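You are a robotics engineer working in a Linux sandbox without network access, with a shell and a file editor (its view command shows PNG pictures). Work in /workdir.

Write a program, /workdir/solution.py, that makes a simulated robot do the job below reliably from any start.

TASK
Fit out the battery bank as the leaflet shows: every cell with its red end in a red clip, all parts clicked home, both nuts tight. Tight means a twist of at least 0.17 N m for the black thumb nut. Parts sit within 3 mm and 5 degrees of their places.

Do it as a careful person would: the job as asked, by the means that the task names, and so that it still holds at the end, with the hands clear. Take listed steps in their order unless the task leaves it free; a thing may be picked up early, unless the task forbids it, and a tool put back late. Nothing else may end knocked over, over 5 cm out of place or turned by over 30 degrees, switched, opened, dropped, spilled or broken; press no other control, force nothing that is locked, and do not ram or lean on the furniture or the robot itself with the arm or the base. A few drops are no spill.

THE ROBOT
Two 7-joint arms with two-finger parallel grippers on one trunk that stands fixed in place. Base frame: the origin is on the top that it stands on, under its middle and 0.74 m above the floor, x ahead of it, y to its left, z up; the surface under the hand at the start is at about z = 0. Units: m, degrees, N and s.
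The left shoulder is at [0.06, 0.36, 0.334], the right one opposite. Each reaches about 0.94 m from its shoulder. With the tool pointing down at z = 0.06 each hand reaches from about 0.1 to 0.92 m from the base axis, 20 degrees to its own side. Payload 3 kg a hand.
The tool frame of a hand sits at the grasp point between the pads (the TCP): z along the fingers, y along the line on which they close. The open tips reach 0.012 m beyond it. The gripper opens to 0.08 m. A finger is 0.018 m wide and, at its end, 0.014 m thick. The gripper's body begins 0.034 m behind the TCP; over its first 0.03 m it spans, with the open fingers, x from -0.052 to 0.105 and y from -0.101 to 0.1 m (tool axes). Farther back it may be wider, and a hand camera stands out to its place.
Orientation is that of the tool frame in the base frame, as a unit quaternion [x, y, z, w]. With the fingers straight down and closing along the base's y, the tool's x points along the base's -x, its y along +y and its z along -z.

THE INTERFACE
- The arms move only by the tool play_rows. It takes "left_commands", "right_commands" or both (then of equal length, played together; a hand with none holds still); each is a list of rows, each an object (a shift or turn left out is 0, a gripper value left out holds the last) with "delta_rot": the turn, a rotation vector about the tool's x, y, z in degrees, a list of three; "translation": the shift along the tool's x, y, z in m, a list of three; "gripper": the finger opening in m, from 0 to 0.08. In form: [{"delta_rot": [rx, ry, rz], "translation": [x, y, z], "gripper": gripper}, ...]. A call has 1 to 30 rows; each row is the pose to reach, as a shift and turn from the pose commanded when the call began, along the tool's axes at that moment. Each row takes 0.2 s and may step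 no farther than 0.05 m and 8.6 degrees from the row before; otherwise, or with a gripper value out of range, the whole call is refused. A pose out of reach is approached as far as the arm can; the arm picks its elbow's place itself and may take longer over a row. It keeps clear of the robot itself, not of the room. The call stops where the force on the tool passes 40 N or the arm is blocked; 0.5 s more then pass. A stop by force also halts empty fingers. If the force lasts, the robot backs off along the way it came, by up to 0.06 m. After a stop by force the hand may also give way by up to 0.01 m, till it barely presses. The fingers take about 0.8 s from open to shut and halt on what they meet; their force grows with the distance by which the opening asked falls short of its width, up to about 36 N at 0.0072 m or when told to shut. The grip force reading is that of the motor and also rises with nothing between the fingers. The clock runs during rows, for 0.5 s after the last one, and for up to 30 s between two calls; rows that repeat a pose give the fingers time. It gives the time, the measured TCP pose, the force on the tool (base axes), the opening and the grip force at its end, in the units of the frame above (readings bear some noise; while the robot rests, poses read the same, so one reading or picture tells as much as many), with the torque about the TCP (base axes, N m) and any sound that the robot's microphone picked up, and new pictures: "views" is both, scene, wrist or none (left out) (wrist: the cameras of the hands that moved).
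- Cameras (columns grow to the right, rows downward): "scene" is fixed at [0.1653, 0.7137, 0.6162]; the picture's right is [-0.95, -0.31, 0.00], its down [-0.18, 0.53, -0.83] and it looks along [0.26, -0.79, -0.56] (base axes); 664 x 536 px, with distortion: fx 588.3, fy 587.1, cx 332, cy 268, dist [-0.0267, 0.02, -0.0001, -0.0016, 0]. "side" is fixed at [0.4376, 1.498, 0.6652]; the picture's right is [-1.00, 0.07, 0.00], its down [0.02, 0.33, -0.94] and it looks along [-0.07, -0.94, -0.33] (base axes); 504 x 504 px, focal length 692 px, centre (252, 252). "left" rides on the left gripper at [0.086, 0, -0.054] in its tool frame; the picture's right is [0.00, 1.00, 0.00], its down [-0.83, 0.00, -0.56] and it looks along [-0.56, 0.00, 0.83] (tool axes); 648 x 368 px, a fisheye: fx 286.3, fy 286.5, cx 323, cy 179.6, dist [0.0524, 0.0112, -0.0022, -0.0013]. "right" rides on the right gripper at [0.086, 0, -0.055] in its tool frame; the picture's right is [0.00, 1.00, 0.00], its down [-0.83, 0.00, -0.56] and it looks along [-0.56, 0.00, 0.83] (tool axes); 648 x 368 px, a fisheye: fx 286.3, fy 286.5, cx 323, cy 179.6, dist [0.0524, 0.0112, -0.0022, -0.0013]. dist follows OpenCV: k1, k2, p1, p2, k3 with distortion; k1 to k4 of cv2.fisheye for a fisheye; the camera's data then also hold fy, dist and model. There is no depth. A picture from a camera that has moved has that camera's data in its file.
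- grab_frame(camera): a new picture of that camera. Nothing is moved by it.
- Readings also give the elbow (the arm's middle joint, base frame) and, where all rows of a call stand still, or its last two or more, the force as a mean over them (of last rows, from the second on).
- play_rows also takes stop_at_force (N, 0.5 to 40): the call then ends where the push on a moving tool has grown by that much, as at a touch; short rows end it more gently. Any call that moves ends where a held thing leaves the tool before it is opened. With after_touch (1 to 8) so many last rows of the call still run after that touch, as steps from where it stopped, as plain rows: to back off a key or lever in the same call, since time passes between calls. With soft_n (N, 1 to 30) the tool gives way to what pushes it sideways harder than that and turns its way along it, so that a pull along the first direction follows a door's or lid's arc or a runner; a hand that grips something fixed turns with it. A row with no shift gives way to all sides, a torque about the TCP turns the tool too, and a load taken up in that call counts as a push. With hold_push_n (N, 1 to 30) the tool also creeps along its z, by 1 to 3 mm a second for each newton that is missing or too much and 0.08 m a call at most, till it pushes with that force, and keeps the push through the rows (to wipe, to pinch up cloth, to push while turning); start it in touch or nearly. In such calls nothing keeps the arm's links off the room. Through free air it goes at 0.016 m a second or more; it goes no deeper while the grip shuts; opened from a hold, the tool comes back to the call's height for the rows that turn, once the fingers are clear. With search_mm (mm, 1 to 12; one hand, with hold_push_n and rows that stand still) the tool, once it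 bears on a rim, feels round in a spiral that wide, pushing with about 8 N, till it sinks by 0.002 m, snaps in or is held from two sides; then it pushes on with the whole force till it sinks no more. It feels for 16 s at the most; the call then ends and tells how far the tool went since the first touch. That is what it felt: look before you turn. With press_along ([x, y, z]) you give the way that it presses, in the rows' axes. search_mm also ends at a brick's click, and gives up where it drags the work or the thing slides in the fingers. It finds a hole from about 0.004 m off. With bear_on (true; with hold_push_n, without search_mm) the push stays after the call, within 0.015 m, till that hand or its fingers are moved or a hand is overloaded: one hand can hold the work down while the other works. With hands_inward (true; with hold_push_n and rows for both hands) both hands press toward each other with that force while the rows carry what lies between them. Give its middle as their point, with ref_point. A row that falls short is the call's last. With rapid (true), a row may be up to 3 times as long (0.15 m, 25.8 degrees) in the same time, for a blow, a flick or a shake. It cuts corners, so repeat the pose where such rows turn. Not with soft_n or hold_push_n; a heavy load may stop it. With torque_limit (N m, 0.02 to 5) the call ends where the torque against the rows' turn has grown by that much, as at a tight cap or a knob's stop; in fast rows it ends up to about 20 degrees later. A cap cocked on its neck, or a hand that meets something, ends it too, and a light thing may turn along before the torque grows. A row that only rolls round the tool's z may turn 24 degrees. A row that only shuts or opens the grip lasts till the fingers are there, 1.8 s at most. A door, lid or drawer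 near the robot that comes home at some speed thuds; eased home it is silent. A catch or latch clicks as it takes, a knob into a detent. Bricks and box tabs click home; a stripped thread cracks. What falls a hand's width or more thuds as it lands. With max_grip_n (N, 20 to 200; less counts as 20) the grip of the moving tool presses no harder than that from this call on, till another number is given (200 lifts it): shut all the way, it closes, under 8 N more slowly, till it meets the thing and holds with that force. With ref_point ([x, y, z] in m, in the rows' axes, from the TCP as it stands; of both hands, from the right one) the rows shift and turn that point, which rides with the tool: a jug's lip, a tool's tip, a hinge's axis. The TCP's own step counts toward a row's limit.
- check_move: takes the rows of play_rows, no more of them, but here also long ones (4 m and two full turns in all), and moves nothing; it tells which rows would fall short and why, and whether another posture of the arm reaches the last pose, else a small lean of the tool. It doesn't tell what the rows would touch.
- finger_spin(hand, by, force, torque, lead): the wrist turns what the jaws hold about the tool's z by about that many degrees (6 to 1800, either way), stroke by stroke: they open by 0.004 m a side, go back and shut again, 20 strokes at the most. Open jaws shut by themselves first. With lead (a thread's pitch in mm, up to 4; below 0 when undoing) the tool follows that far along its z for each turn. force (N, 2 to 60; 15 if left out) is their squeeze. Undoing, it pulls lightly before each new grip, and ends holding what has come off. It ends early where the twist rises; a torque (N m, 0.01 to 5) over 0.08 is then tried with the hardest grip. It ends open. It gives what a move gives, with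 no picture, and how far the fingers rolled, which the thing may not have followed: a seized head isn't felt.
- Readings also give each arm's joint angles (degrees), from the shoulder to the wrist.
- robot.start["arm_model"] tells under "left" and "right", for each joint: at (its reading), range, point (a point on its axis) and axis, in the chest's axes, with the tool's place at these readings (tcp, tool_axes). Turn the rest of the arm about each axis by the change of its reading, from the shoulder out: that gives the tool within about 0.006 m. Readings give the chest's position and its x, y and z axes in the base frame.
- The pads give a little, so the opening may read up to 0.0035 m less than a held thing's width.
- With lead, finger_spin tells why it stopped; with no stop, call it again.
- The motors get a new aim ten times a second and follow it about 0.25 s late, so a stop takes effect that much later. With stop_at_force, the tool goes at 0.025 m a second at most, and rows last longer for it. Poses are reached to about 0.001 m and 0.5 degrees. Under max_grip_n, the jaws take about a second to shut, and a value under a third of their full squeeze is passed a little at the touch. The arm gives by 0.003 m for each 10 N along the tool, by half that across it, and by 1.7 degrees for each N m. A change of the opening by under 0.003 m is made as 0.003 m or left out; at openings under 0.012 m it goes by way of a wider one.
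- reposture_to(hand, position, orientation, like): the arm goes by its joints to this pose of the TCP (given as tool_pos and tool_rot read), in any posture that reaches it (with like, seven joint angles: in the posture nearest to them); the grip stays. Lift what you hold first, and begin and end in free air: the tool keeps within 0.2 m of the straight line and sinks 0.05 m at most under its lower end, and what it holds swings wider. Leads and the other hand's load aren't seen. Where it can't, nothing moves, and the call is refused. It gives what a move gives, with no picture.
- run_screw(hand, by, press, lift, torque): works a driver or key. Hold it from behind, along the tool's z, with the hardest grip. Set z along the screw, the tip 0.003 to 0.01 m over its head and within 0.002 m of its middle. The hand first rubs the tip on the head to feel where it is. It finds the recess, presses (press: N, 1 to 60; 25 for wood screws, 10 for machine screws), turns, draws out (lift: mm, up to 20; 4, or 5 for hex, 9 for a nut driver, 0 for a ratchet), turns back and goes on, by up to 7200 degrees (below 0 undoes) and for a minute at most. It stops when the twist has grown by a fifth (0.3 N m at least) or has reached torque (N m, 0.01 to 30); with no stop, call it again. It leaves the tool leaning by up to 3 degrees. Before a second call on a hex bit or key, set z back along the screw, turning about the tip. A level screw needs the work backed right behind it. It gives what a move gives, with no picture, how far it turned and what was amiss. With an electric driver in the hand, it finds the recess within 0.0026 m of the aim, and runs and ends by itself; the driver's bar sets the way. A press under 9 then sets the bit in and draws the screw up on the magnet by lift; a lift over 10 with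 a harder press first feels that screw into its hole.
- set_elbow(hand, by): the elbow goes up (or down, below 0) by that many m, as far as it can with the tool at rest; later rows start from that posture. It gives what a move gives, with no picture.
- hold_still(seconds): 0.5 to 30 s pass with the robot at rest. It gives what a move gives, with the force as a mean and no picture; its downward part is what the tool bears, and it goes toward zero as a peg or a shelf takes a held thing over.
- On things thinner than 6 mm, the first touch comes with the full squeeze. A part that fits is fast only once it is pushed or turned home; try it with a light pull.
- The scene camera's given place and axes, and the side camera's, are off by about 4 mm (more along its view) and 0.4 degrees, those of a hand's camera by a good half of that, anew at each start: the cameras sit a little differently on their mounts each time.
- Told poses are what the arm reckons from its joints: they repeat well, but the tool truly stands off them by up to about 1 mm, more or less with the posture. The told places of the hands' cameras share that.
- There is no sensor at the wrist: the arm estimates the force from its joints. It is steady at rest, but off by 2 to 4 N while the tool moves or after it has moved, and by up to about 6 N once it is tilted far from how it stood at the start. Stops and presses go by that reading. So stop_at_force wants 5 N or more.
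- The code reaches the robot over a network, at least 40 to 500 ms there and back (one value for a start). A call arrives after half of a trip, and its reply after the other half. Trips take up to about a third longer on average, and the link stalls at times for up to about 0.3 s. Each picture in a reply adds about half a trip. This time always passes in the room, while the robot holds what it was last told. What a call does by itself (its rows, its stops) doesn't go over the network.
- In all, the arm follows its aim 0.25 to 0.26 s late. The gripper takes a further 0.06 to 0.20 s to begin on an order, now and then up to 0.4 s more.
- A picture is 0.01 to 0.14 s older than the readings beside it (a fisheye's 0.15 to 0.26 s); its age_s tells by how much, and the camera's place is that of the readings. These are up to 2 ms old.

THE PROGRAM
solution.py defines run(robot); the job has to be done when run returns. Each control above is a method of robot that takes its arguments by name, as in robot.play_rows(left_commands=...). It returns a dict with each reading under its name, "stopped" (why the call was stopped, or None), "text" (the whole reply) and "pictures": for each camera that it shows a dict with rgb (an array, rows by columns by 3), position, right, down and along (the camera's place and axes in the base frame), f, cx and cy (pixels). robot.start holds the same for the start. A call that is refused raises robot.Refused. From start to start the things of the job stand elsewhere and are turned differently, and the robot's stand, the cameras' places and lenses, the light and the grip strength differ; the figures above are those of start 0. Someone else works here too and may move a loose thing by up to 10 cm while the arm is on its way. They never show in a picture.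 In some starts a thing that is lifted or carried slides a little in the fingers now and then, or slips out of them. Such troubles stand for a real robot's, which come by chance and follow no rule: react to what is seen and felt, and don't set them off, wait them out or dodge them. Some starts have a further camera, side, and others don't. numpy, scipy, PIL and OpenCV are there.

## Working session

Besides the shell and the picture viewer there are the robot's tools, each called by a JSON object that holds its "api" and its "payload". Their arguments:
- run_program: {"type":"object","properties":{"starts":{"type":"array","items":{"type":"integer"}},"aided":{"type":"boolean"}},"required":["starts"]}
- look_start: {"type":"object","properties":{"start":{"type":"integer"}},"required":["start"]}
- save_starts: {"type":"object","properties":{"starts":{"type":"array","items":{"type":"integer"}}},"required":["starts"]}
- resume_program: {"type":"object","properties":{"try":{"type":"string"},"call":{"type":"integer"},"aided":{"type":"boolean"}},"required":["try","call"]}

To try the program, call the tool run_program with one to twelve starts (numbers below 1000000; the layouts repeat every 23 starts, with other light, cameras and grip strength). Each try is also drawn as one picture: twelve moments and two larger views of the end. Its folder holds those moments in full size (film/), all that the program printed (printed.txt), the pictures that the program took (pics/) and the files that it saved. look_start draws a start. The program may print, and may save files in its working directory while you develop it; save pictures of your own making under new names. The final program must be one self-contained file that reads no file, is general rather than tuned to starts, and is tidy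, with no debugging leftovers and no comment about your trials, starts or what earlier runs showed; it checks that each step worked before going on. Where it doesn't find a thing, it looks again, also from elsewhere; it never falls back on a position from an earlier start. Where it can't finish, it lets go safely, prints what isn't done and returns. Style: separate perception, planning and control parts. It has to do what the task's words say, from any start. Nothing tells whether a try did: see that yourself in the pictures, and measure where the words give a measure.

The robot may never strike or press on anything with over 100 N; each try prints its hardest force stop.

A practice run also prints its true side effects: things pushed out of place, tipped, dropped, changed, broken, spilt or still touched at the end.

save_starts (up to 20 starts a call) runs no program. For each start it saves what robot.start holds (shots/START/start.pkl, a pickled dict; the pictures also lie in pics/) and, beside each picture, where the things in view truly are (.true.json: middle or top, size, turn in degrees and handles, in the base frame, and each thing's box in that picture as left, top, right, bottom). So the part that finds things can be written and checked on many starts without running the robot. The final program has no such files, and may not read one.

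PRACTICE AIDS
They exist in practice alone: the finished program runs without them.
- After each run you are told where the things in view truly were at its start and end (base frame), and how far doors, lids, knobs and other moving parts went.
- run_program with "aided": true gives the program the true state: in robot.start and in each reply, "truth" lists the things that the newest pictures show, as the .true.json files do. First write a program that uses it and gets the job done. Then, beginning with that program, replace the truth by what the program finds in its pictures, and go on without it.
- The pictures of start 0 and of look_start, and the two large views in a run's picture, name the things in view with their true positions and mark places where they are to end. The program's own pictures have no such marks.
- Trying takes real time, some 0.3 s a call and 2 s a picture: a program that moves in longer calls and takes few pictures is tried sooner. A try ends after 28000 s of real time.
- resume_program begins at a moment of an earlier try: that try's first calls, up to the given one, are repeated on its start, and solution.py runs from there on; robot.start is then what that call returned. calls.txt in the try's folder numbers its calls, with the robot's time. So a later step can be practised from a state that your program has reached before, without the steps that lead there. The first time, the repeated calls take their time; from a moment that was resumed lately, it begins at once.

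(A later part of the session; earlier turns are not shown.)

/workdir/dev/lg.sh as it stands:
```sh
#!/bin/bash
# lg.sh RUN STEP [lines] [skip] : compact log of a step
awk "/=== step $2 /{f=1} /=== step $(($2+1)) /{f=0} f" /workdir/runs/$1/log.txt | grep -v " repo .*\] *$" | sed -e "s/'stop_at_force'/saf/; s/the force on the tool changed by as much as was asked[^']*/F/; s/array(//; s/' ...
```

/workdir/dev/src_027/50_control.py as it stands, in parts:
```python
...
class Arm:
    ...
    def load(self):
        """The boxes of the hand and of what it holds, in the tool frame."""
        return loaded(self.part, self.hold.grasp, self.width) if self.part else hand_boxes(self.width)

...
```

```bash
cd /workdir/dev; cat /tmp/feas3.txt | tail -n +8; ./lg.sh 027_start27 2 75
```

```text
7 blr:rlr30/0[17] pur:<136 r39:211 rl15/29>[9]
8 nun:<599 r34o:108 r0/0>[10] blr:<169 r4:100 rlr30/0>[10]
9 yef:<486 stage[227 247] lrl0/0>[10] orf:<133 r41o:212 rlr0/15>[12]
10 grf:<204 stage[163 125] lrl14/15>[8] LEAN
11 cec:<649 r6:212 l0/0>[14] yef:<249 l4:140 lrl10/0>[18] blf:<399 r4:100 rl29/14>[5]
12 orf:<114 r52o:76 rl29/14>[14] blf:<231 r0:84 rl15/0>[10] isl:<445 r0:76 rl7/0>
13 blr:<212 r4:44 rlr15/0>[22] orf:<157 r4:84 rl14/0>[11]
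14 orf:<507 r0:84 rlr15/15>[11]
15 blr:<151 l6o:139 rl14/0>[11] yef:<311 stage[ 153 -179] lr14/0>[11] orf:<144 l14:132 lr30/14>[12]
16 orf:<119 r46o:123 rl14/0>[10]
17 pur:<154 r4:211 rlr0/0>[9] yef:<524 r0:27 stage[179 180] lrl0/0>[13]
18 yef:<131 r6o:212 lrl0/0>[13]
19 pur:<141 r45:196 rl14/0>[13] blf:<385 r8:92 rl15/0>[10]
20 
21 yef:<125 r36o:212 rl14/0>[14] grf:<481 r0:20 rl14/0>
22 blr:<151 r6:60 rlr45/0>[19] grf:<123 r54o:164 lr14/0>[12] blf:<224 r0:92 rl14/0>[10]
=== step 2 cell call 98 t 205
inspect cell [-234.8 254.5 15.4] -> cell [-235. 256.8 10.5] cr 1.16 lead 1158 flat 1 err [0. -0. -0.4] tilt 98/0 0.9s view 101
plan cell 0 None 0.0s
plan cell 6 [(r, 21, 37, 7), (l, 21, None, False)] 0.8s
drag (left, np.float64(16.0), np.float64(0.08), [9., 38., 49., 149., -70., 12., -36.]), array([51.2, 9. , 0. ])) 2.0s
 #102 216 play l {grip: 80.0} p [-162.3 199. 94.3] f [-0.4 0.3 1. ] w 80.0 
last look cell view 105 [-0.4 -0.4 0. ] q 0.83 err [-0.4 -0.4 -0.4] tilt 97/0
 #106 224 play l {saf: 7, n: 7, d: [-1.7, 0.3, 44.8])} p [-214.5 206.5 43.7] f [-0.1 0.5 0.9] w 80.0 
 #107 226 play l {saf: 6, n: 7, d: [3.1, -0.3, 11.3])} p [-214.4 206.1 38. ] f [-0.5 1.1 1.4] w 80.0 {stopped: F}
 #108 230 play l {saf: 25, n: 20, d: [49.1, 12.7, -11.5])} p [-163.8 215.7 35.7] f [-1.6 0.7 1.3] w 80.0 
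 #109 232 play l {n: 6, d: [-0.9, 0.7, -52.1])} p [-152.2 223.9 86.2] f [-0.2 1.1 0.5] w 80.0 
inspect cell [-184.3 265.8 10.5] -> None 1.7s view 116
inspect cell [-232.7 262.5 11.7] -> cell [-231.9 262.1 10.5] cr 1.31 lead 1333 flat 1 err [0.1 -0.8 0.6] tilt 23/27 1.0s view 118
plan cell 0 None 0.0s
plan cell 0 None 0.0s
drag (right, np.float64(13.0), np.float64(0.08), [35., 27., 36., 150., -25., 7., 104.]), array([39.8, 33.4, 0. ])) 2.2s
last look cell view 128 [0.4 -0.2 -0.1] q 0.91 err [0.6 -1. 0.5] tilt 22/27
 #129 276 play r {saf: 7, n: 7, d: [0.5, 0.3, 45.1])} p [-227. 314.9 43.2] f [0.2 -0.5 -1.8] w 80.0 
 #130 278 play r {saf: 6, n: 7, d: [-2.3, -0.6, 10.7])} p [-226.8 315.3 37.7] f [0. -0.1 0.6] w 80.0 {stopped: F}
 #131 283 play r {saf: 25, n: 20, d: [-32.4, 40.7, -2.1])} p [-187.2 348.6 37.5] f [-4.4 -2. 6.6] w 80.0 
 #132 285 play r {n: 6, d: [0.5, -0.2, -51.9])} p [-177.1 342.9 86.1] f [-1. 0.7 -2.7] w 80.0 
inspect cell [-192.2 295.4 10.5] -> cell [-197.9 292.8 10.5] cr 0.89 lead 1102 flat 1 err [-0.9 -0.1 0.6] tilt 97/27 0.9s view 135
plan cell 0 None 0.0s
plan cell 0 None 0.0s
plan cell 2 None 5.6s
plan cell 2 None 0.0s
plan cell 2 None 0.0s
plan cell 4 None 0.0s
plan cell 2 None 0.0s
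drag (left, np.float64(6.0), np.float64(0.0), [2., 26., 55., 160., -67., 24., 105.]), array([12.9, 15.3, 0. ])) 6.9s
 #139 307 play l {grip: 0.0} p [24.2 607.7 490.8] f [-0.7 0.8 0.4] w 0.0 
last look cell view 144 [0.8 -0. 0.1] q 0.88 err [-0.2 -0.1 0.6] tilt 97/27
 #145 321 play l {saf: 7, n: 6, d: [-0.2, -0.4, 44.5])} p [-202.1 307.3 39.2] f [-0.9 3.2 0.3] w 0.0 
 #146 323 play l {saf: 6, n: 7, d: [-1.3, -0.3, 11.2])} p [-201. 306.8 34.3] f [0.1 1.2 0.4] w 0.0 {stopped: F}
 #147 326 play l {saf: 25, n: 12, d: [-8.5, 18. , 2.6])} p [-189.1 322.5 32.4] f [-0.8 0.9 -0.6] w 0.0 
 #148 328 play l {n: 6, d: [-0.8, -0.5, -52. ])} p [-185.9 317.3 83.3] f [0. 0.7 -0.9] w 0.0 
inspect cell [-185.3 307.9 10.5] -> cell [-187.7 296. 10.5] cr 1.24 lead 1209 flat 1 err [0.3 -0.9 0.6] tilt 37/9 0.9s view 150
plan cell 0 None 0.0s
plan cell 2 None 5.6s
plan cell 2 None 0.0s
plan cell 2 None 0.0s
plan cell 2 None 0.0s
plan cell 2 None 0.0s
drag None 7.0s
TROUBLE no way was found to bring the cell to its place 
inspect cell [-2.7 192.9 17.6] -> cell [-3. 192.1 17.6] cr 1.12 lead 1129 flat 1 err [-0. -0.7 -0.3] tilt 23/4 1.1s view 153
plan cell 0 None 0.0s
plan cell 0 None 0.0s
plan cell 30 [(r, 21, 37, 8), (r, 21, 24, 0)] 0.1s
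drag (left, np.float64(0.0), np.float64(0.0), [-9., 51., 59., 129., -71., 45., -162.]), array([-11.4, 42.5, 0. ])) 1.3s
last look cell view 155 [-0.6 1.5 0.2] q 0.82 err [-0.6 0.8 -0.2] tilt 23/4
 #156 356 play l {saf: 7, n: 7, d: [-1.2, 0.1, 44.8])} p [-3.6 193.5 45.3] f [0.5 0.1 0.7] w 0.0 
 #157 357 play l {saf: 6, n: 7, d: [-0.1, 0. , 11. ])} p [-3.3 193.9 41.3] f [0. 1.1 1.8] w 0.0 {stopped: F}
 #158 362 play l {saf: 25, n: 18, d: [-43.6, 6. , 2. ])} p [-13.8 235.4 41. ] f [0.6 -2.1 6.2] w 0.0 
 #159 364 play l {n: 6, d: [1.2, -0.3, -52. ])} p [-15. 235. 90.8] f [-0.6 1.2 0.1] w 0.0 
inspect cell [-14.1 233.4 17.6] -> cell [-5.8 226.5 17.6] cr 0.69 lead 169 flat 1 err [-0.8 0.7 -0.3] tilt 83/27 1.2s view 161
plan cell 10 [(l, 21, 37, 17), (r, 21, None, False)] 2.1s
 #162 371 play l {grip: 37.2} p [18.5 250.3 105.5] f [-0.5 0.5 0.3] w 37.1 
last look cell view 164 [0.3 0.5 0.4] q 0.63 err [-0.5 1.2 0. ] tilt 83/27
 #165 376 play l {saf: 8, n: 6, d: [-0.4, -1.3, 49.8])} p [-7.9 247.2 26.2] f [-1. 0.9 -0.1] w 37.1 
 #166 377 play l {grip: 0.0} p [-8. 247.3 26.2] f [-0.9 1. 0.1] w 19.8 
 #167 380 play l {n: 7, d: [0.4, 0. , -50. ])} p [-13.3 234.5 74.8] f [1.2 1.1 1. ] w 0.0 {stopped: the held thing left the tool; the commanded pose is now the measured o
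plan cell 1 [(l, 21, None, False), (r, 21, None, False)] 0.9s
TROUBLE the cell has slipped out of the left hand 
 #170 388 play l {grip: 0.0} p [36.7 138.9 168.4] f [-2. -1.6 1.3] w 0.0 
inspect cell [-6.3 229.2 17. ] -> cell [-5.2 228. 17.6] cr 1.22 lead 1164 flat 1 err [-0.2 0.1 -0.3] tilt 97/27 1.1s view 176
plan cell 4 [(r, 21, 37, 17), (l, 70, None, False)] 4.8s
 #179 411 play r {grip: 37.2} p [23.4 -112.4 491.3] f [-0.4 0.2 -0.6] w 36.8 
last look cell view 182 [-0.8 1.2 0.3] q 0.56 err [-1. 1.4 -0. ] tilt 97/27
 #183 420 play r {saf: 8, n: 6, d: [-1.7, 0.7, 50.4])} p [-5.4 240.4 26. ] f [-0.7 0.6 -1.4] w 36.8 
 #184 421 play r {grip: 0.0} p [-5.5 240.6 26. ] f [-0.6 0.8 -1.1] w 19.8 
 #185 424 play r {n: 7, d: [0.1, -0.1, -50. ])} p [1.3 228.2 74.1] f [-0.5 -0.2 -1.7] w 19.8 
plan cell 1 [(r, 21, None, False), (l, 70, None, False)] 2.8s
held cell view 188 [1.6 -0. -1.5 0. 0.4 0. ] q 0.63 err [-1.1 -0.8 -0.5] tilt 98/101 0.5s
 #189 436 play l {grip: 80.0} p [24.1 608. 491.2] f [-0.9 -0.6 -1. ] w 79.7 
```

```bash
cd /workdir/dev; ./lg.sh 027_start27 12 60;  ./lg.sh 027_start27 5 24
```

```text
=== step 12 charging module call 568 t 1659
inspect charging module [34.9 -476.6 22.2] -> charging module [35.4 -477.2 19.9] cr 1.31 lead 660 flat 1 err [-0.4 1. 0. ] tilt 0/0 5.3s view 577
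plan charging module 1172 [(r, 40, 56, 15), (r, 40, 50, 15)] 3.7s
 #578 1690 play r {grip: 56.0} p [33.9 -441.4 115.9] f [-0.2 0.3 1. ] w 56.3 
last look charging module view 581 [0.2 0.2 -0.1] q 0.84 err [-0.3 1.2 -0.1] tilt 0/0
 #582 1697 play r {saf: 8, n: 6, d: [-12.9, -0.4, 48.3])} p [36. -476.7 31.6] f [-0.1 -0.1 0.7] w 56.3 
 #583 1699 play r {grip: 0.0} p [36. -476.9 31.8] f [-0.2 -0.2 0.7] w 39.4 
 #584 1701 play r {n: 7, d: [12.6, 0.1, -48.4])} p [36.1 -476.1 82. ] f [-0.2 0.7 -1.7] w 39.4 
plan charging module 1 [(r, 40, None, False), (r, 40, 50, 15)] 0.0s
 #586 REFUSED reposture_to right it found no way there; nothing moved [7. -7. -10. 170. 157. 2. 17.]
held charging module view 590 [-0.9 -0.2 2.5 -0.1 3. -0.2] q 0.83 err [-0.7 0.5 -0.1] tilt 3/2 0.7s
socket [-0. -0. 0.]
 #591 1716 play r {saf: 8, n: 2, d: [-3.3, 0.4, 11.8])} p [-86.4 -162.2 63.6] f [-1.4 -0.2 0. ] w 39.0 
 #592 1719 play r {saf: 24, n: 14, d: [-5.3, 0. , 24.6])} p [-86.8 -161.6 51. ] f [-1.1 -0.1 1.5] w 39.0 {stopped: F, heard: snap}
 #593 1721 play r {grip: 50.0} p [-86.7 -161.6 51. ] f [-1.3 0.1 0.2] w 50.2 
 #594 1722 play r {n: 4, d: [5.7, 0.1, -27.4])} p [-86.4 -161.6 78.2] f [-1.5 0.3 -0.5] w 50.2 
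confirm charging module view 595 True [0.2 0.2 0.7 0.5 1.7 -0.2] q 0.91 err [0.1 0.2 0.6] tilt 0/0
=== step 5 cell call 265 t 583
inspect cell [-187.7 296. 10.5] -> cell [-187.5 296.1 10.5] cr 1.16 lead 1145 flat 1 err [0.5 -0.8 0.6] tilt 68/9 1.1s view 268
plan cell 0 None 0.0s
plan cell 2 None 6.1s
plan cell 2 None 0.0s
plan cell 2 None 0.0s
plan cell 2 None 0.0s
plan cell 2 None 0.0s
plan cell 4 None 0.0s
drag None 7.6s
TROUBLE no way was found to bring the cell to its place 
inspect cell [-187.5 296.1 10.5] -> cell [-187.8 296. 10.5] cr 1.12 lead 1085 flat 1 err [0.2 -0.8 0.6] tilt 67/9 1.1s view 270
plan cell 0 None 0.0s
plan cell 2 None 6.6s
plan cell 2 None 0.0s
plan cell 2 None 0.0s
plan cell 4 None 0.0s
drag None 8.2s
TROUBLE no way was found to bring the cell to its place 
inspect cell [-187.8 296. 10.5] -> cell [-187.7 296. 10.5] cr 1.10 lead 1042 flat 1 err [0.3 -0.9 0.6] tilt 38/9 0.8s view 272
plan cell 0 None 0.0s
plan cell 2 None 5.9s
plan cell 2 None 0.0s
plan cell 2 None 0.0s
```

```bash
cd /workdir/dev; export OMP_NUM_THREADS=1 OPENBLAS_NUM_THREADS=1; cat > tr.py <<'EOF'
import pickle,sys,numpy as np
meta,rec=pickle.load(open(f'/workdir/runs/{sys.argv[1]}/rec.pkl','rb')); last=None
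for n in sorted(meta):
    for t in meta[n]['truth']:
        if t['name']==sys.argv[2]:
            k=(tuple(t['centre']),t['yaw'],t['tilt'])
            if k!=last: print(n,k)
            last=k
EOF
python tr.py 027_start27 "charging module" | tail; ./lg.sh 027_start27 13 150 | grep -v "^plan .* None"
```

```text
4 ((0.379, -0.726, 0.015), 174.0, 0)
590 ((0.259, -0.41, 0.057), -90.0, 2)
595 ((0.257, -0.41, 0.031), -90.0, 0)
733 ((0.257, -0.41, 0.033), -90.0, 3)
796 ((0.257, -0.408, 0.035), -90.0, 9)
=== step 13 yellow fuse call 595 t 1722
inspect yellow fuse [-151.8 -112.6 4.8] -> yellow fuse [-150.1 -112.2 4.4] cr 1.28 lead 632 flat 1 err [0. -0.2 -0.5] tilt 90/90 6.1s view 607
drag (right, np.float64(9.0), np.float64(0.08), [12., 19., -9., 165., 154., -4., 20.]), array([-12.3, -33.8, 0. ])) 11.4s
 #608 1772 play r {grip: 80.0} p [-100.8 -29.3 104.7] f [1.4 0.4 -2.8] w 80.0 
last look yellow fuse view 613 [-1. 0.7 0.2] q 0.77 err [-1. 0.5 -0.3] tilt 90/90
 #614 1785 play r {saf: 7, n: 5, d: [-7.9, -30.3, 21.8])} p [-147.7 -168.8 33.8] f [0.2 0.5 -0.5] w 80.0 
 #615 1787 play r {n: 3, d: [6.7, 25.3, -19.6])} p [-134.4 -190.4 53.7] f [0.9 0.1 -0.5] w 80.0 
TROUBLE the right hand did not come to rest on the yellow fuse 
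 #616 1789 play r {saf: 15, n: 5, d: [-4.2, 2.1, -29.6])} p [-134.6 -190.3 84.1] f [0.6 -0.6 -1.1] w 80.0 
inspect yellow fuse [-150.1 -112.2 4.4] -> yellow fuse [-150.6 -112. 4.4] cr 1.08 lead 628 flat 1 err [-0.5 0. -0.5] tilt 90/90 3.1s view 624
drag (right, np.float64(9.0), np.float64(0.08), [-17., 15., 34., 168., 154., 1., 56.]), array([-9.6, 26.3, 0. ])) 11.8s
last look yellow fuse view 630 [-1.2 0. 0.3] q 0.69 err [-1.7 0.1 -0.2] tilt 90/90
 #631 1839 play r {saf: 7, n: 5, d: [-28.8, 10.9, 23.9])} p [-133. -63.8 38.1] f [-0.4 -0.4 0.2] w 80.0 
 #632 1840 play r {n: 3, d: [19.8, -8.4, -19.5])} p [-111.6 -62.8 57.4] f [-1.3 -1.7 -0.2] w 80.0 
TROUBLE the right hand did not come to rest on the yellow fuse 
 #633 1842 play r {saf: 15, n: 5, d: [-2.1, -4.2, -29.6])} p [-111.8 -62.3 75. ] f [-0.2 -1. -1.5] w 80.0 
inspect yellow fuse [-150.6 -112. 4.4] -> yellow fuse [-149.8 -112.1 4.4] cr 1.28 lead 632 flat 1 err [0.3 -0. -0.5] tilt 90/90 3.4s view 642
drag (right, np.float64(17.0), np.float64(0.08), [-51., 24., 57., 166., 140., -5., -104.]), array([0., 140., 0.])) 10.5s
last look yellow fuse view 648 [-0.5 -0.4 0. ] q 0.89 err [-0.3 -0.5 -0.5] tilt 90/90
 #649 1895 play r {saf: 7, n: 5, d: [-4.9, -35.1, 15.3])} p [-117.9 -61.2 42.3] f [-1.1 0.1 0.3] w 80.0 
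 #650 1896 play r {n: 3, d: [4. , 26.5, -13.4])} p [-106.1 -41.6 61.6] f [-1.1 -0.4 -1.4] w 80.0 
TROUBLE the right hand did not come to rest on the yellow fuse 
 #651 1898 play r {saf: 15, n: 5, d: [6.2, 5.9, -28.7])} p [-106. -41.3 91.3] f [-0.4 -0.6 0. ] w 80.0 
inspect yellow fuse [-149.8 -112.1 4.4] -> yellow fuse [-150.5 -112.2 4.4] cr 1.32 lead 608 flat 1 err [-0.4 -0.2 -0.5] tilt 90/90 3.4s view 659
drag (right, np.float64(11.0), np.float64(0.08), [31., 20., -21., 166., 156., -3., 21.]), array([-11.5, -131.5, 0. ])) 10.1s
last look yellow fuse view 667 [-0.6 -0.1 0.2] q 0.74 err [-1. -0.3 -0.3] tilt 90/90
 #668 1953 play r {saf: 7, n: 5, d: [-18.5, 18.2, 28.4])} p [-144.2 -164.6 34.3] f [0.4 0. -0.6] w 80.0 
 #669 1955 play r {saf: 6, n: 6, d: [1.5, -2. , 10.5])} p [-143.8 -164.3 29.3] f [1. 0.8 -1.4] w 80.0 {stopped: F}
 #670 1958 play r {saf: 25, n: 27, d: [-25.5, 74.2, 15.9])} p [-145.1 -167.9 29.1] f [1.3 1. 3.2] w 80.0 
 #671 1960 play r {n: 5, d: [17.7, -17. , -33.5])} p [-129. -141.7 56. ] f [-0.3 0.4 -1.9] w 80.0 
inspect yellow fuse [-150.8 -115.9 4.4] -> yellow fuse [-151.4 -115.6 4.4] cr 1.22 lead 576 flat 1 err [-0.3 -0.6 -0.5] tilt 90/90 3.7s view 681
drag (right, np.float64(6.0), np.float64(0.08), [13., 18., -14., 166., 156., -0., 21.]), array([-11.5, -131.5, 0. ])) 9.7s
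last look yellow fuse view 690 [-1.2 0.4 0.2] q 0.69 err [-1.5 -0.2 -0.3] tilt 90/90
 #691 2017 play r {saf: 7, n: 5, d: [-16. , 23.7, 25.9])} p [-134.8 -148.2 47.1] f [0.4 0.5 -1.1] w 80.0 
 #692 2018 play r {n: 1, d: [1.8, -5.1, -6.8])} p [-133.4 -142.8 53.7] f [0.1 0.8 -2.4] w 80.0 
TROUBLE the right hand did not come to rest on the yellow fuse 
 #693 2020 play r {saf: 15, n: 5, d: [-2.2, 2. , -29.9])} p [-133.3 -142.8 83.4] f [-0.8 -0.3 -0.7] w 80.0 
inspect yellow fuse [-151.4 -115.6 4.4] -> yellow fuse [-151.3 -115.6 4.4] cr 1.03 lead 598 flat 1 err [-0.2 -0.6 -0.5] tilt 90/90 3.4s view 702
drag (right, np.float64(11.0), np.float64(0.08), [29., 20., -21., 166., 153., -3., 24.]), array([-15. , -171.3, 0. ])) 11.6s
last look yellow fuse view 708 [-1.1 0.2 0.1] q 0.71 err [-1.3 -0.4 -0.4] tilt 90/90
 #709 2072 play r {saf: 7, n: 5, d: [-17.2, 18.5, 28.8])} p [-147.7 -174.7 33.6] f [1.5 0.6 -0.2] w 80.0 
 #710 2074 play r {saf: 6, n: 6, d: [1. , -1.8, 9.9])} p [-147.7 -173.8 29. ] f [0. 0.7 1.2] w 80.0 {stopped: F}
 #711 2077 play r {saf: 25, n: 27, d: [-22.3, 75.3, 15.6])} p [-147.9 -174.3 28.5] f [0.1 2.1 6.1] w 80.0 
 #712 2079 play r {n: 6, d: [15.9, -18.3, -33.6])} p [-132.7 -148.5 55.4] f [0.8 0. -2. ] w 80.0 
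inspect yellow fuse [-151.4 -116.1 4.4] -> yellow fuse [-151.7 -116.6 4.4] cr 1.18 lead 637 flat 1 err [0.4 0.4 -0.5] tilt 90/90 2.7s view 720
drag (right, np.float64(11.0), np.float64(0.08), [31., 21., -21., 165., 154., -3., 20.]), array([-11.5, -131.5, 0. ])) 7.3s
last look yellow fuse view 725 [-1.2 0.5 0.3] q 0.74 err [-0.8 0.9 -0.2] tilt 90/90
 #726 2124 play r {saf: 7, n: 5, d: [-4.7, -32.8, 19.2])} p [-136.9 -167.4 34.9] f [-0.1 0.4 -0.9] w 80.0 
 #727 2126 play r {saf: 6, n: 7, d: [1.4, -1.5, 11.1])} p [-137.1 -167.2 29.5] f [-0.2 0.1 -0.1] w 80.0 {stopped: F}
 #728 2129 play r {saf: 25, n: 27, d: [-29. , 72.8, 16.1])} p [-138.3 -184.1 28.7] f [-0.1 1.4 4.5] w 80.0 
 #729 2130 play r {n: 6, d: [2.6, 32.6, -25.4])} p [-138.3 -184.1 28.7] f [-0.2 1.5 4.4] w 80.0 
inspect yellow fuse [-153.2 -133.5 4.4] -> yellow fuse [-151.9 -134.9 4.4] cr 1.24 lead 610 flat 1 err [0.2 0.2 -0.5] tilt 90/90 3.1s view 740
drag (right, np.float64(9.0), np.float64(0.08), [6., 16., -34., 167., -156., 0., -49.]), array([-16.1, -22.9, 0. ])) 10.8s
last look yellow fuse view 746 [-1. 0.6 0.3] q 0.37 err [-0.8 0.8 -0.2] tilt 90/90
 #747 2186 play r {saf: 7, n: 5, d: [-29.6, -2.2, 24.8])} p [-153.5 -190.6 34.1] f [1.5 -0.9 -0.3] w 80.0 
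 #748 2188 play r {saf: 6, n: 7, d: [0.3, -1.4, 10.9])} p [-154. -190.5 30.2] f [-0.1 0.3 0. ] w 80.0 
 #749 2190 play r {n: 4, d: [28.1, 3. , -28.8])} p [-146.8 -191.3 36.7] f [0. -1. -0.1] w 80.0 
TROUBLE the right hand did not come to rest on the yellow fuse 
 #750 2192 play r {saf: 15, n: 5, d: [-2. , 4.1, -29.6])} p [-146.3 -190.4 55.3] f [0.2 -0.1 -2. ] w 80.0 
inspect yellow fuse [-151.9 -134.9 4.4] -> yellow fuse [-152.4 -135.2 4.4] cr 1.00 lead 537 flat 1 err [-0.3 -0.2 -0.5] tilt 90/90 3.8s view 762
drag (right, np.float64(18.0), np.float64(0.08), [45., 24., -29., 166., 154., -5., 40.]), array([-0., -212., 0.])) 4.5s
last look yellow fuse view 766 [-0.2 0.4 0. ] q 0.73 err [-0.5 0.3 -0.5] tilt 90/90
 #767 2236 play r {saf: 7, n: 5, d: [-11.2, -32.9, 15.9])} p [-148.3 -183.1 43.9] f [1.1 -0.9 -2.1] w 80.0 
 #768 2238 play r {n: 3, d: [9.9, 28.8, -14.7])} p [-134.3 -206.3 64.1] f [1.4 1. -1.8] w 80.0 
TROUBLE the right hand did not come to rest on the yellow fuse 
 #769 2240 play r {saf: 15, n: 5, d: [-4.2, 8.1, -28.6])} p [-133.1 -206.1 94.6] f [1.3 1.3 -0.7] w 80.0 
inspect yellow fuse [-152.4 -135.2 4.4] -> yellow fuse [-151.8 -135.3 4.4] cr 1.11 lead 595 flat 1 err [0.3 -0.2 -0.5] tilt 90/90 3.3s view 779
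drag (right, np.float64(11.0), np.float64(0.08), [27., 21., -24., 164., 154., -3., -168.]), array([-54.9, -204.8, 0. ])) 6.1s
last look yellow fuse view 785 [-0.2 1. 0.1] q 0.82 err [0.1 0.8 -0.4] tilt 90/90
 #786 2282 play r {saf: 7, n: 5, d: [3.4, 32.9, 18.9])} p [-133.3 -190.8 34.7] f [1. 0.4 -0.7] w 80.0 
 #787 2284 play r {saf: 6, n: 7, d: [-1.4, 2. , 11. ])} p [-133.6 -190.5 29.2] f [-0.1 -0.1 1.3] w 80.0 {stopped: F}
 #788 2288 play r {saf: 25, n: 27, d: [42.2, -65.9, 16.9])} p [-139.9 -214. 28.4] f [0.6 1.3 4.1] w 80.0 
 #789 2289 play r {n: 6, d: [-2.6, -32.8, -25.5])} p [-140. -214.4 29.2] f [0.8 -1.1 0. ] w 80.0 
 #790 2291 repo r p [-94.8 -235. 44.6] f [0.7 -0.7 0.1] w 80.0 [22 15 -28 164 132 -1 -154] {stopped: the force on the tool passed its limit at 40 N (the readings are from
 #791 2292 repo r p [-95.5 -234.9 44.8] f [-0.6 -0.9 -0.9] w 80.0 [24 15 -31 164 134 0 -156] {stopped: the force on the tool passed its limit at 40 N (the readings are fr
inspect yellow fuse [-158.1 -158.8 4.4] -> yellow fuse [-158. -158.6 4.4] cr 1.28 lead 589 flat 1 err [0.1 -0.5 -0.5] tilt 90/90 3.3s view 801
drag (right, np.float64(4.0), np.float64(0.08), [1., 16., -18., 166., 156., 3., 0.]), array([-6.6, -75.7, 0. ])) 3.7s
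last look yellow fuse view 804 [-0.5 -0. -0. ] q 0.81 err [-0.4 -0.6 -0.5] tilt 90/90
 #805 2331 play r {saf: 7, n: 7, d: [-0.4, 0.3, 44.9])} p [-145.4 -211.7 66.7] f [-1.4 0.3 0.1] w 80.0 
 #806 2332 play r {n: 1, d: [-0.4, -0. , -7.8])} p [-145.6 -210.9 74.1] f [-1.9 -0.3 -1.9] w 80.0 
TROUBLE the right hand did not come to rest on the yellow fuse 
 #807 2334 play r {saf: 15, n: 5, d: [0. , 2.1, -29.9])} p [-145.1 -210.4 104.5] f [0.1 -0.5 -1.7] w 80.0 
inspect yellow fuse [-158. -158.6 4.4] -> yellow fuse [-158.3 -158.3 4.4] cr 1.25 lead 517 flat 1 err [-0.2 -0.3 -0.5] tilt 90/90 3.5s view 819
drag (right, np.float64(6.0), np.float64(0.08), [-3., 14., -16., 167., 157., 7., -189.]), array([-11.5, -131.5, 0. ])) 4.3s
last look yellow fuse view 823 [0.4 0.6 0. ] q 0.81 err [0.2 0.3 -0.4] tilt 90/90
 #824 2383 play r {saf: 7, n: 5, d: [31. , 8.6, 20.3])} p [-137.2 -210.9 29.8] f [-0.7 -1.4 0.1] w 80.0 
 #825 2385 play r {saf: 6, n: 6, d: [-0.3, 0.4, 10.6])} p [-136. -210.4 25.3] f [-0.1 -1.3 1. ] w 80.0 {stopped: F}
 #826 2390 play r {saf: 25, n: 27, d: [25.6, -75.6, 5.4])} p [-140.8 -249.9 24.4] f [-0.8 -0.8 -0.4] w 80.0 {stopped: the force on the tool passed its limit at 40 N (the 
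 #827 2396 play r {saf: 25, n: 26, d: [24.1, -76.2, 3.6])} p [-146.8 -329.3 24.8] f [0.2 1.1 5.4] w 80.0 
 #828 2399 play r {saf: 25, n: 10, d: [3.9, -11.6, 0.5])} p [-147.8 -340.7 24.9] f [0.1 1.3 6.5] w 80.0 
 #829 2401 play r {n: 6, d: [-31.6, -7.8, -27.4])} p [-118. -340.6 54.2] f [-0.7 0.6 -1.3] w 80.0 
inspect yellow fuse [-169.8 -288.7 4.4] -> yellow fuse [-172.9 -285.1 4.4] cr 1.29 lead 570 flat 1 err [-0.6 -0. -0.5] tilt 90/90 3.0s view 836
```

```bash
cd /workdir/dev; export OMP_NUM_THREADS=1 OPENBLAS_NUM_THREADS=1; head -c 600 ../runs/027_start27/calls.txt; grep -n "^ *\(613\|614\|615\|670\)\b" ../runs/027_start27/calls.txt | cut -c1-300; cat r5.py | head -30; ls ../runs/027_start27
```

```text
1 3.6 s reposture_to
2 5.7 s reposture_to
3 8.1 s reposture_to
4 8.4 s grab_frame
5 11.0 s reposture_to
6 11.3 s grab_frame
7 14.1 s reposture_to
8 15.8 s reposture_to
9 18.5 s reposture_to
10 18.8 s grab_frame
11 22.1 s reposture_to
12 22.4 s grab_frame
13 27.0 s reposture_to
14 27.4 s grab_frame
15 28.9 s reposture_to
16 29.3 s grab_frame
17 32.3 s reposture_to
18 34.5 s reposture_to
19 36.3 s reposture_to
20 36.7 s grab_frame
21 38.8 s reposture_to
22 40.5 s reposture_to
23 40.9 s grab_frame
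24 43.3 s reposture_to
25 43.6 s grab_frame
26 48.0 s reposture_to
27 48.3 s grab_frame
28 53.3 s re613:613 1788.7 s play_rows
614:614 1792.7 s reposture_to
615:615 1794.9 s reposture_to
670:670 1965.7 s reposture_to
from ld import *
from ld import _M
D=pickle.load(open('cal/self2.pkl','rb')); R=ArmModel.RADIUS; L=ArmModel.LINK
rows=[]
for hand,q,qo,w,short,deg,k in D:
    T,b=_M[hand].forward(q); qr=q if hand=='right' else qo; br=_M['right'].forward(qr)[1][0]
    A=np.linalg.norm(br[(L>=1)&(L<=2)][3:,None]-b[0][(L>=5)&(L<=6)],axis=-1)-R[(L>=1)&(L<=2)][3:,None]-R[(L>=5)&(L<=6)]
    if A.min()+short<0.032: continue
    rows.append((hand=='left',moved(T[0],-_M['right'].shoulder*[1,1,0]),qr[0],w,short))
T=np.array([r[1] for r in rows]); q1=np.array([r[2] for r in rows]); short=np.array([r[4] for r in rows])*1000; left=np.array([r[0] for r in rows]); print(len(T),left.sum())
T[:,:3,3]*=1000
# base balls: link0 (x,y,z,r), link1 (in its frame, z above the bench)
B0=np.array([(0,0,49,68),(0,0,84,63),(0,0,119,60),(-60,0,44,72),(-30,45,30,50),(-30,-45,30,50)],float)
B1=np.array([(0,0,159,60),(0,0,199,60),(0,-22,239,60),(0,-50,284,58)],float)
BX=np.array([(0,0,-47,25,101,13),(0,0,-80,32,101,25),(-41,0,-65,11,20,23),(92,0,-62,20,18,20),(0,53,-11,10,13,23),(0,-53,-11,10,13,23)],float)
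HB=np.array([(0,0,-132,48),(0,-64,-122,34),(0,0,-207,50)],float)
p0=np.r_[B0.ravel(),B1.ravel(),BX.ravel(),HB.ravel()]
def unp(p):
    a=np.split(p,np.cumsum([B0.size,B1.size,BX.size])); return a[0].reshape(-1,4),a[1].reshape(-1,4),a[2].reshape(-1,6),a[3].reshape(-1,4)
S=spin(2,q1)
def G(p):
    b0,b1,bx,hb=unp(p)
    C=np.concatenate([np.broadcast_to(b0[:,:3],(len(T),)+b0[:,:3].shape),np.einsum('nij,mj->nmi',S,b1[:,:3])],1); r=np.r_[b0[:,3],b1[:,3]]
    C=np.einsum('nji,nmj->nmi',T[:,:3,:3],C-T[:,None,:3,3])
    g=np.linalg.norm(np.maximum(np.abs(C[:,:,None]-bx[:,:3])-bx[:,3:],0),axis=-1)
    h=np.linalg.norm(C[:,:,None]-hb[:,:3],axis=-1)-hb[:,3]
    return np.concatenate([g,h],2)-r[:,None]
def res(p): return G(p).min((1,2))+short-30
print('before',np.percentile(res(p0),[1,10,50,90,99]))
f=least_squares(lambda p:np.r_[res(p),(p-p0)/8],p0,loss='soft_l1',f_scale=1.5,max_nfev=60)
calls.txt
film
film.png
log.txt
pics
printed.txt
rec.pkl
solution.py
```

View /workdir/runs/027_start27/film.png

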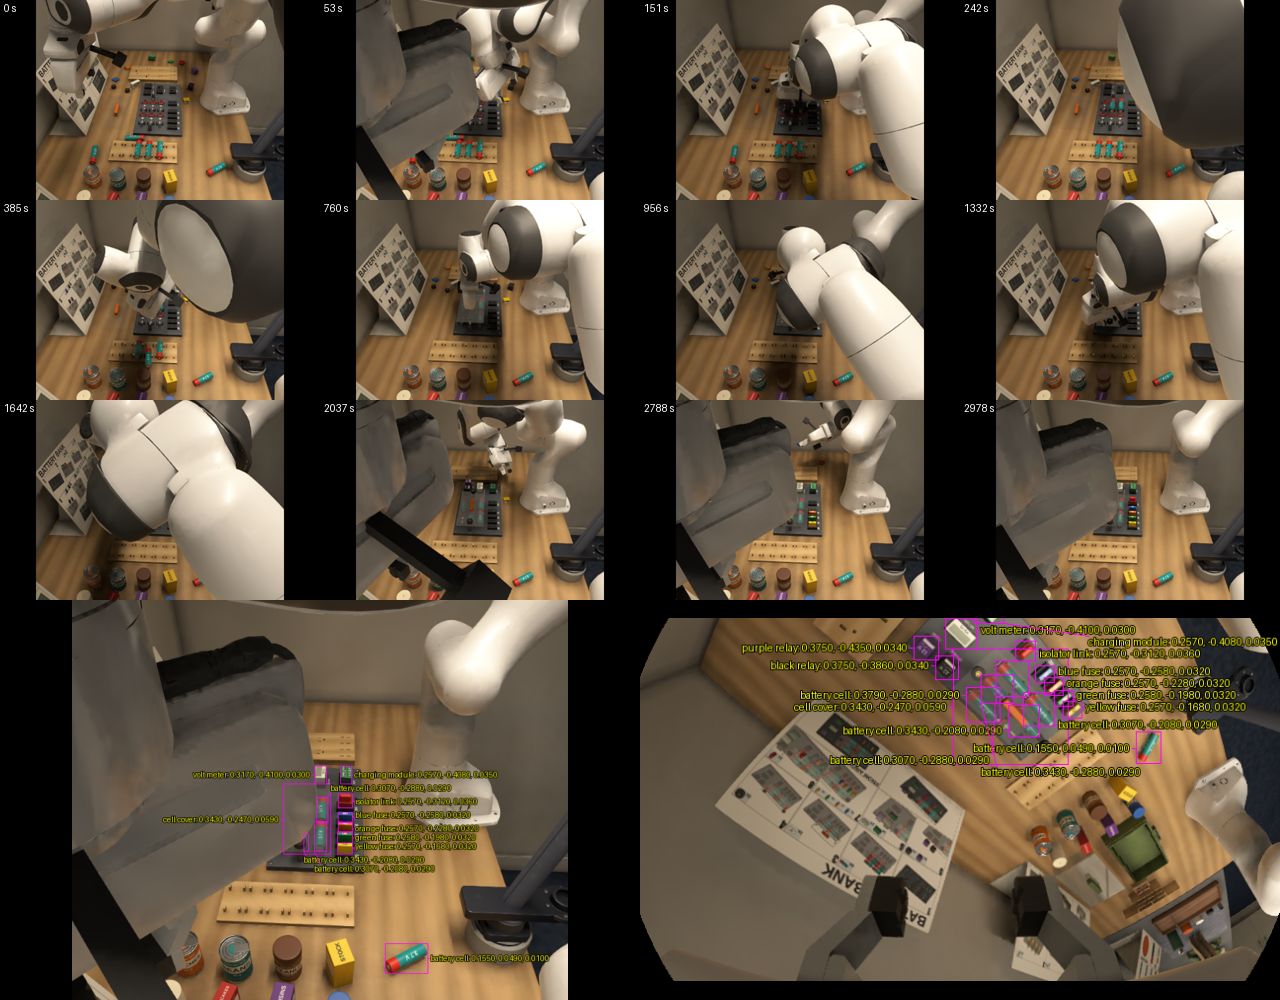

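```bash
cd /workdir; ls; wc -l src/*.py
```

```text
dev
log.txt
pics
runs
shots
solution.py
src
start0
view
    63 src/10_geometry.py
   147 src/20_shapes.py
   108 src/22_parts.py
   143 src/30_camera.py
    70 src/31_colour.py
   148 src/32_fit.py
   147 src/34_board.py
   223 src/36_poses.py
   214 src/38_bench.py
   132 src/40_kinematics.py
   188 src/42_clearance.py
    90 src/44_routes.py
    69 src/46_grasps.py
   296 src/48_plans.py
   123 src/48_tips.py
    37 src/48_turns.py
    53 src/49_viewpoints.py
   117 src/50_control.py
    93 src/52_crew.py
   123 src/54_finding.py
   148 src/56_handling.py
   243 src/58_fitting.py
    21 src/60_job.py
  2996 total
```

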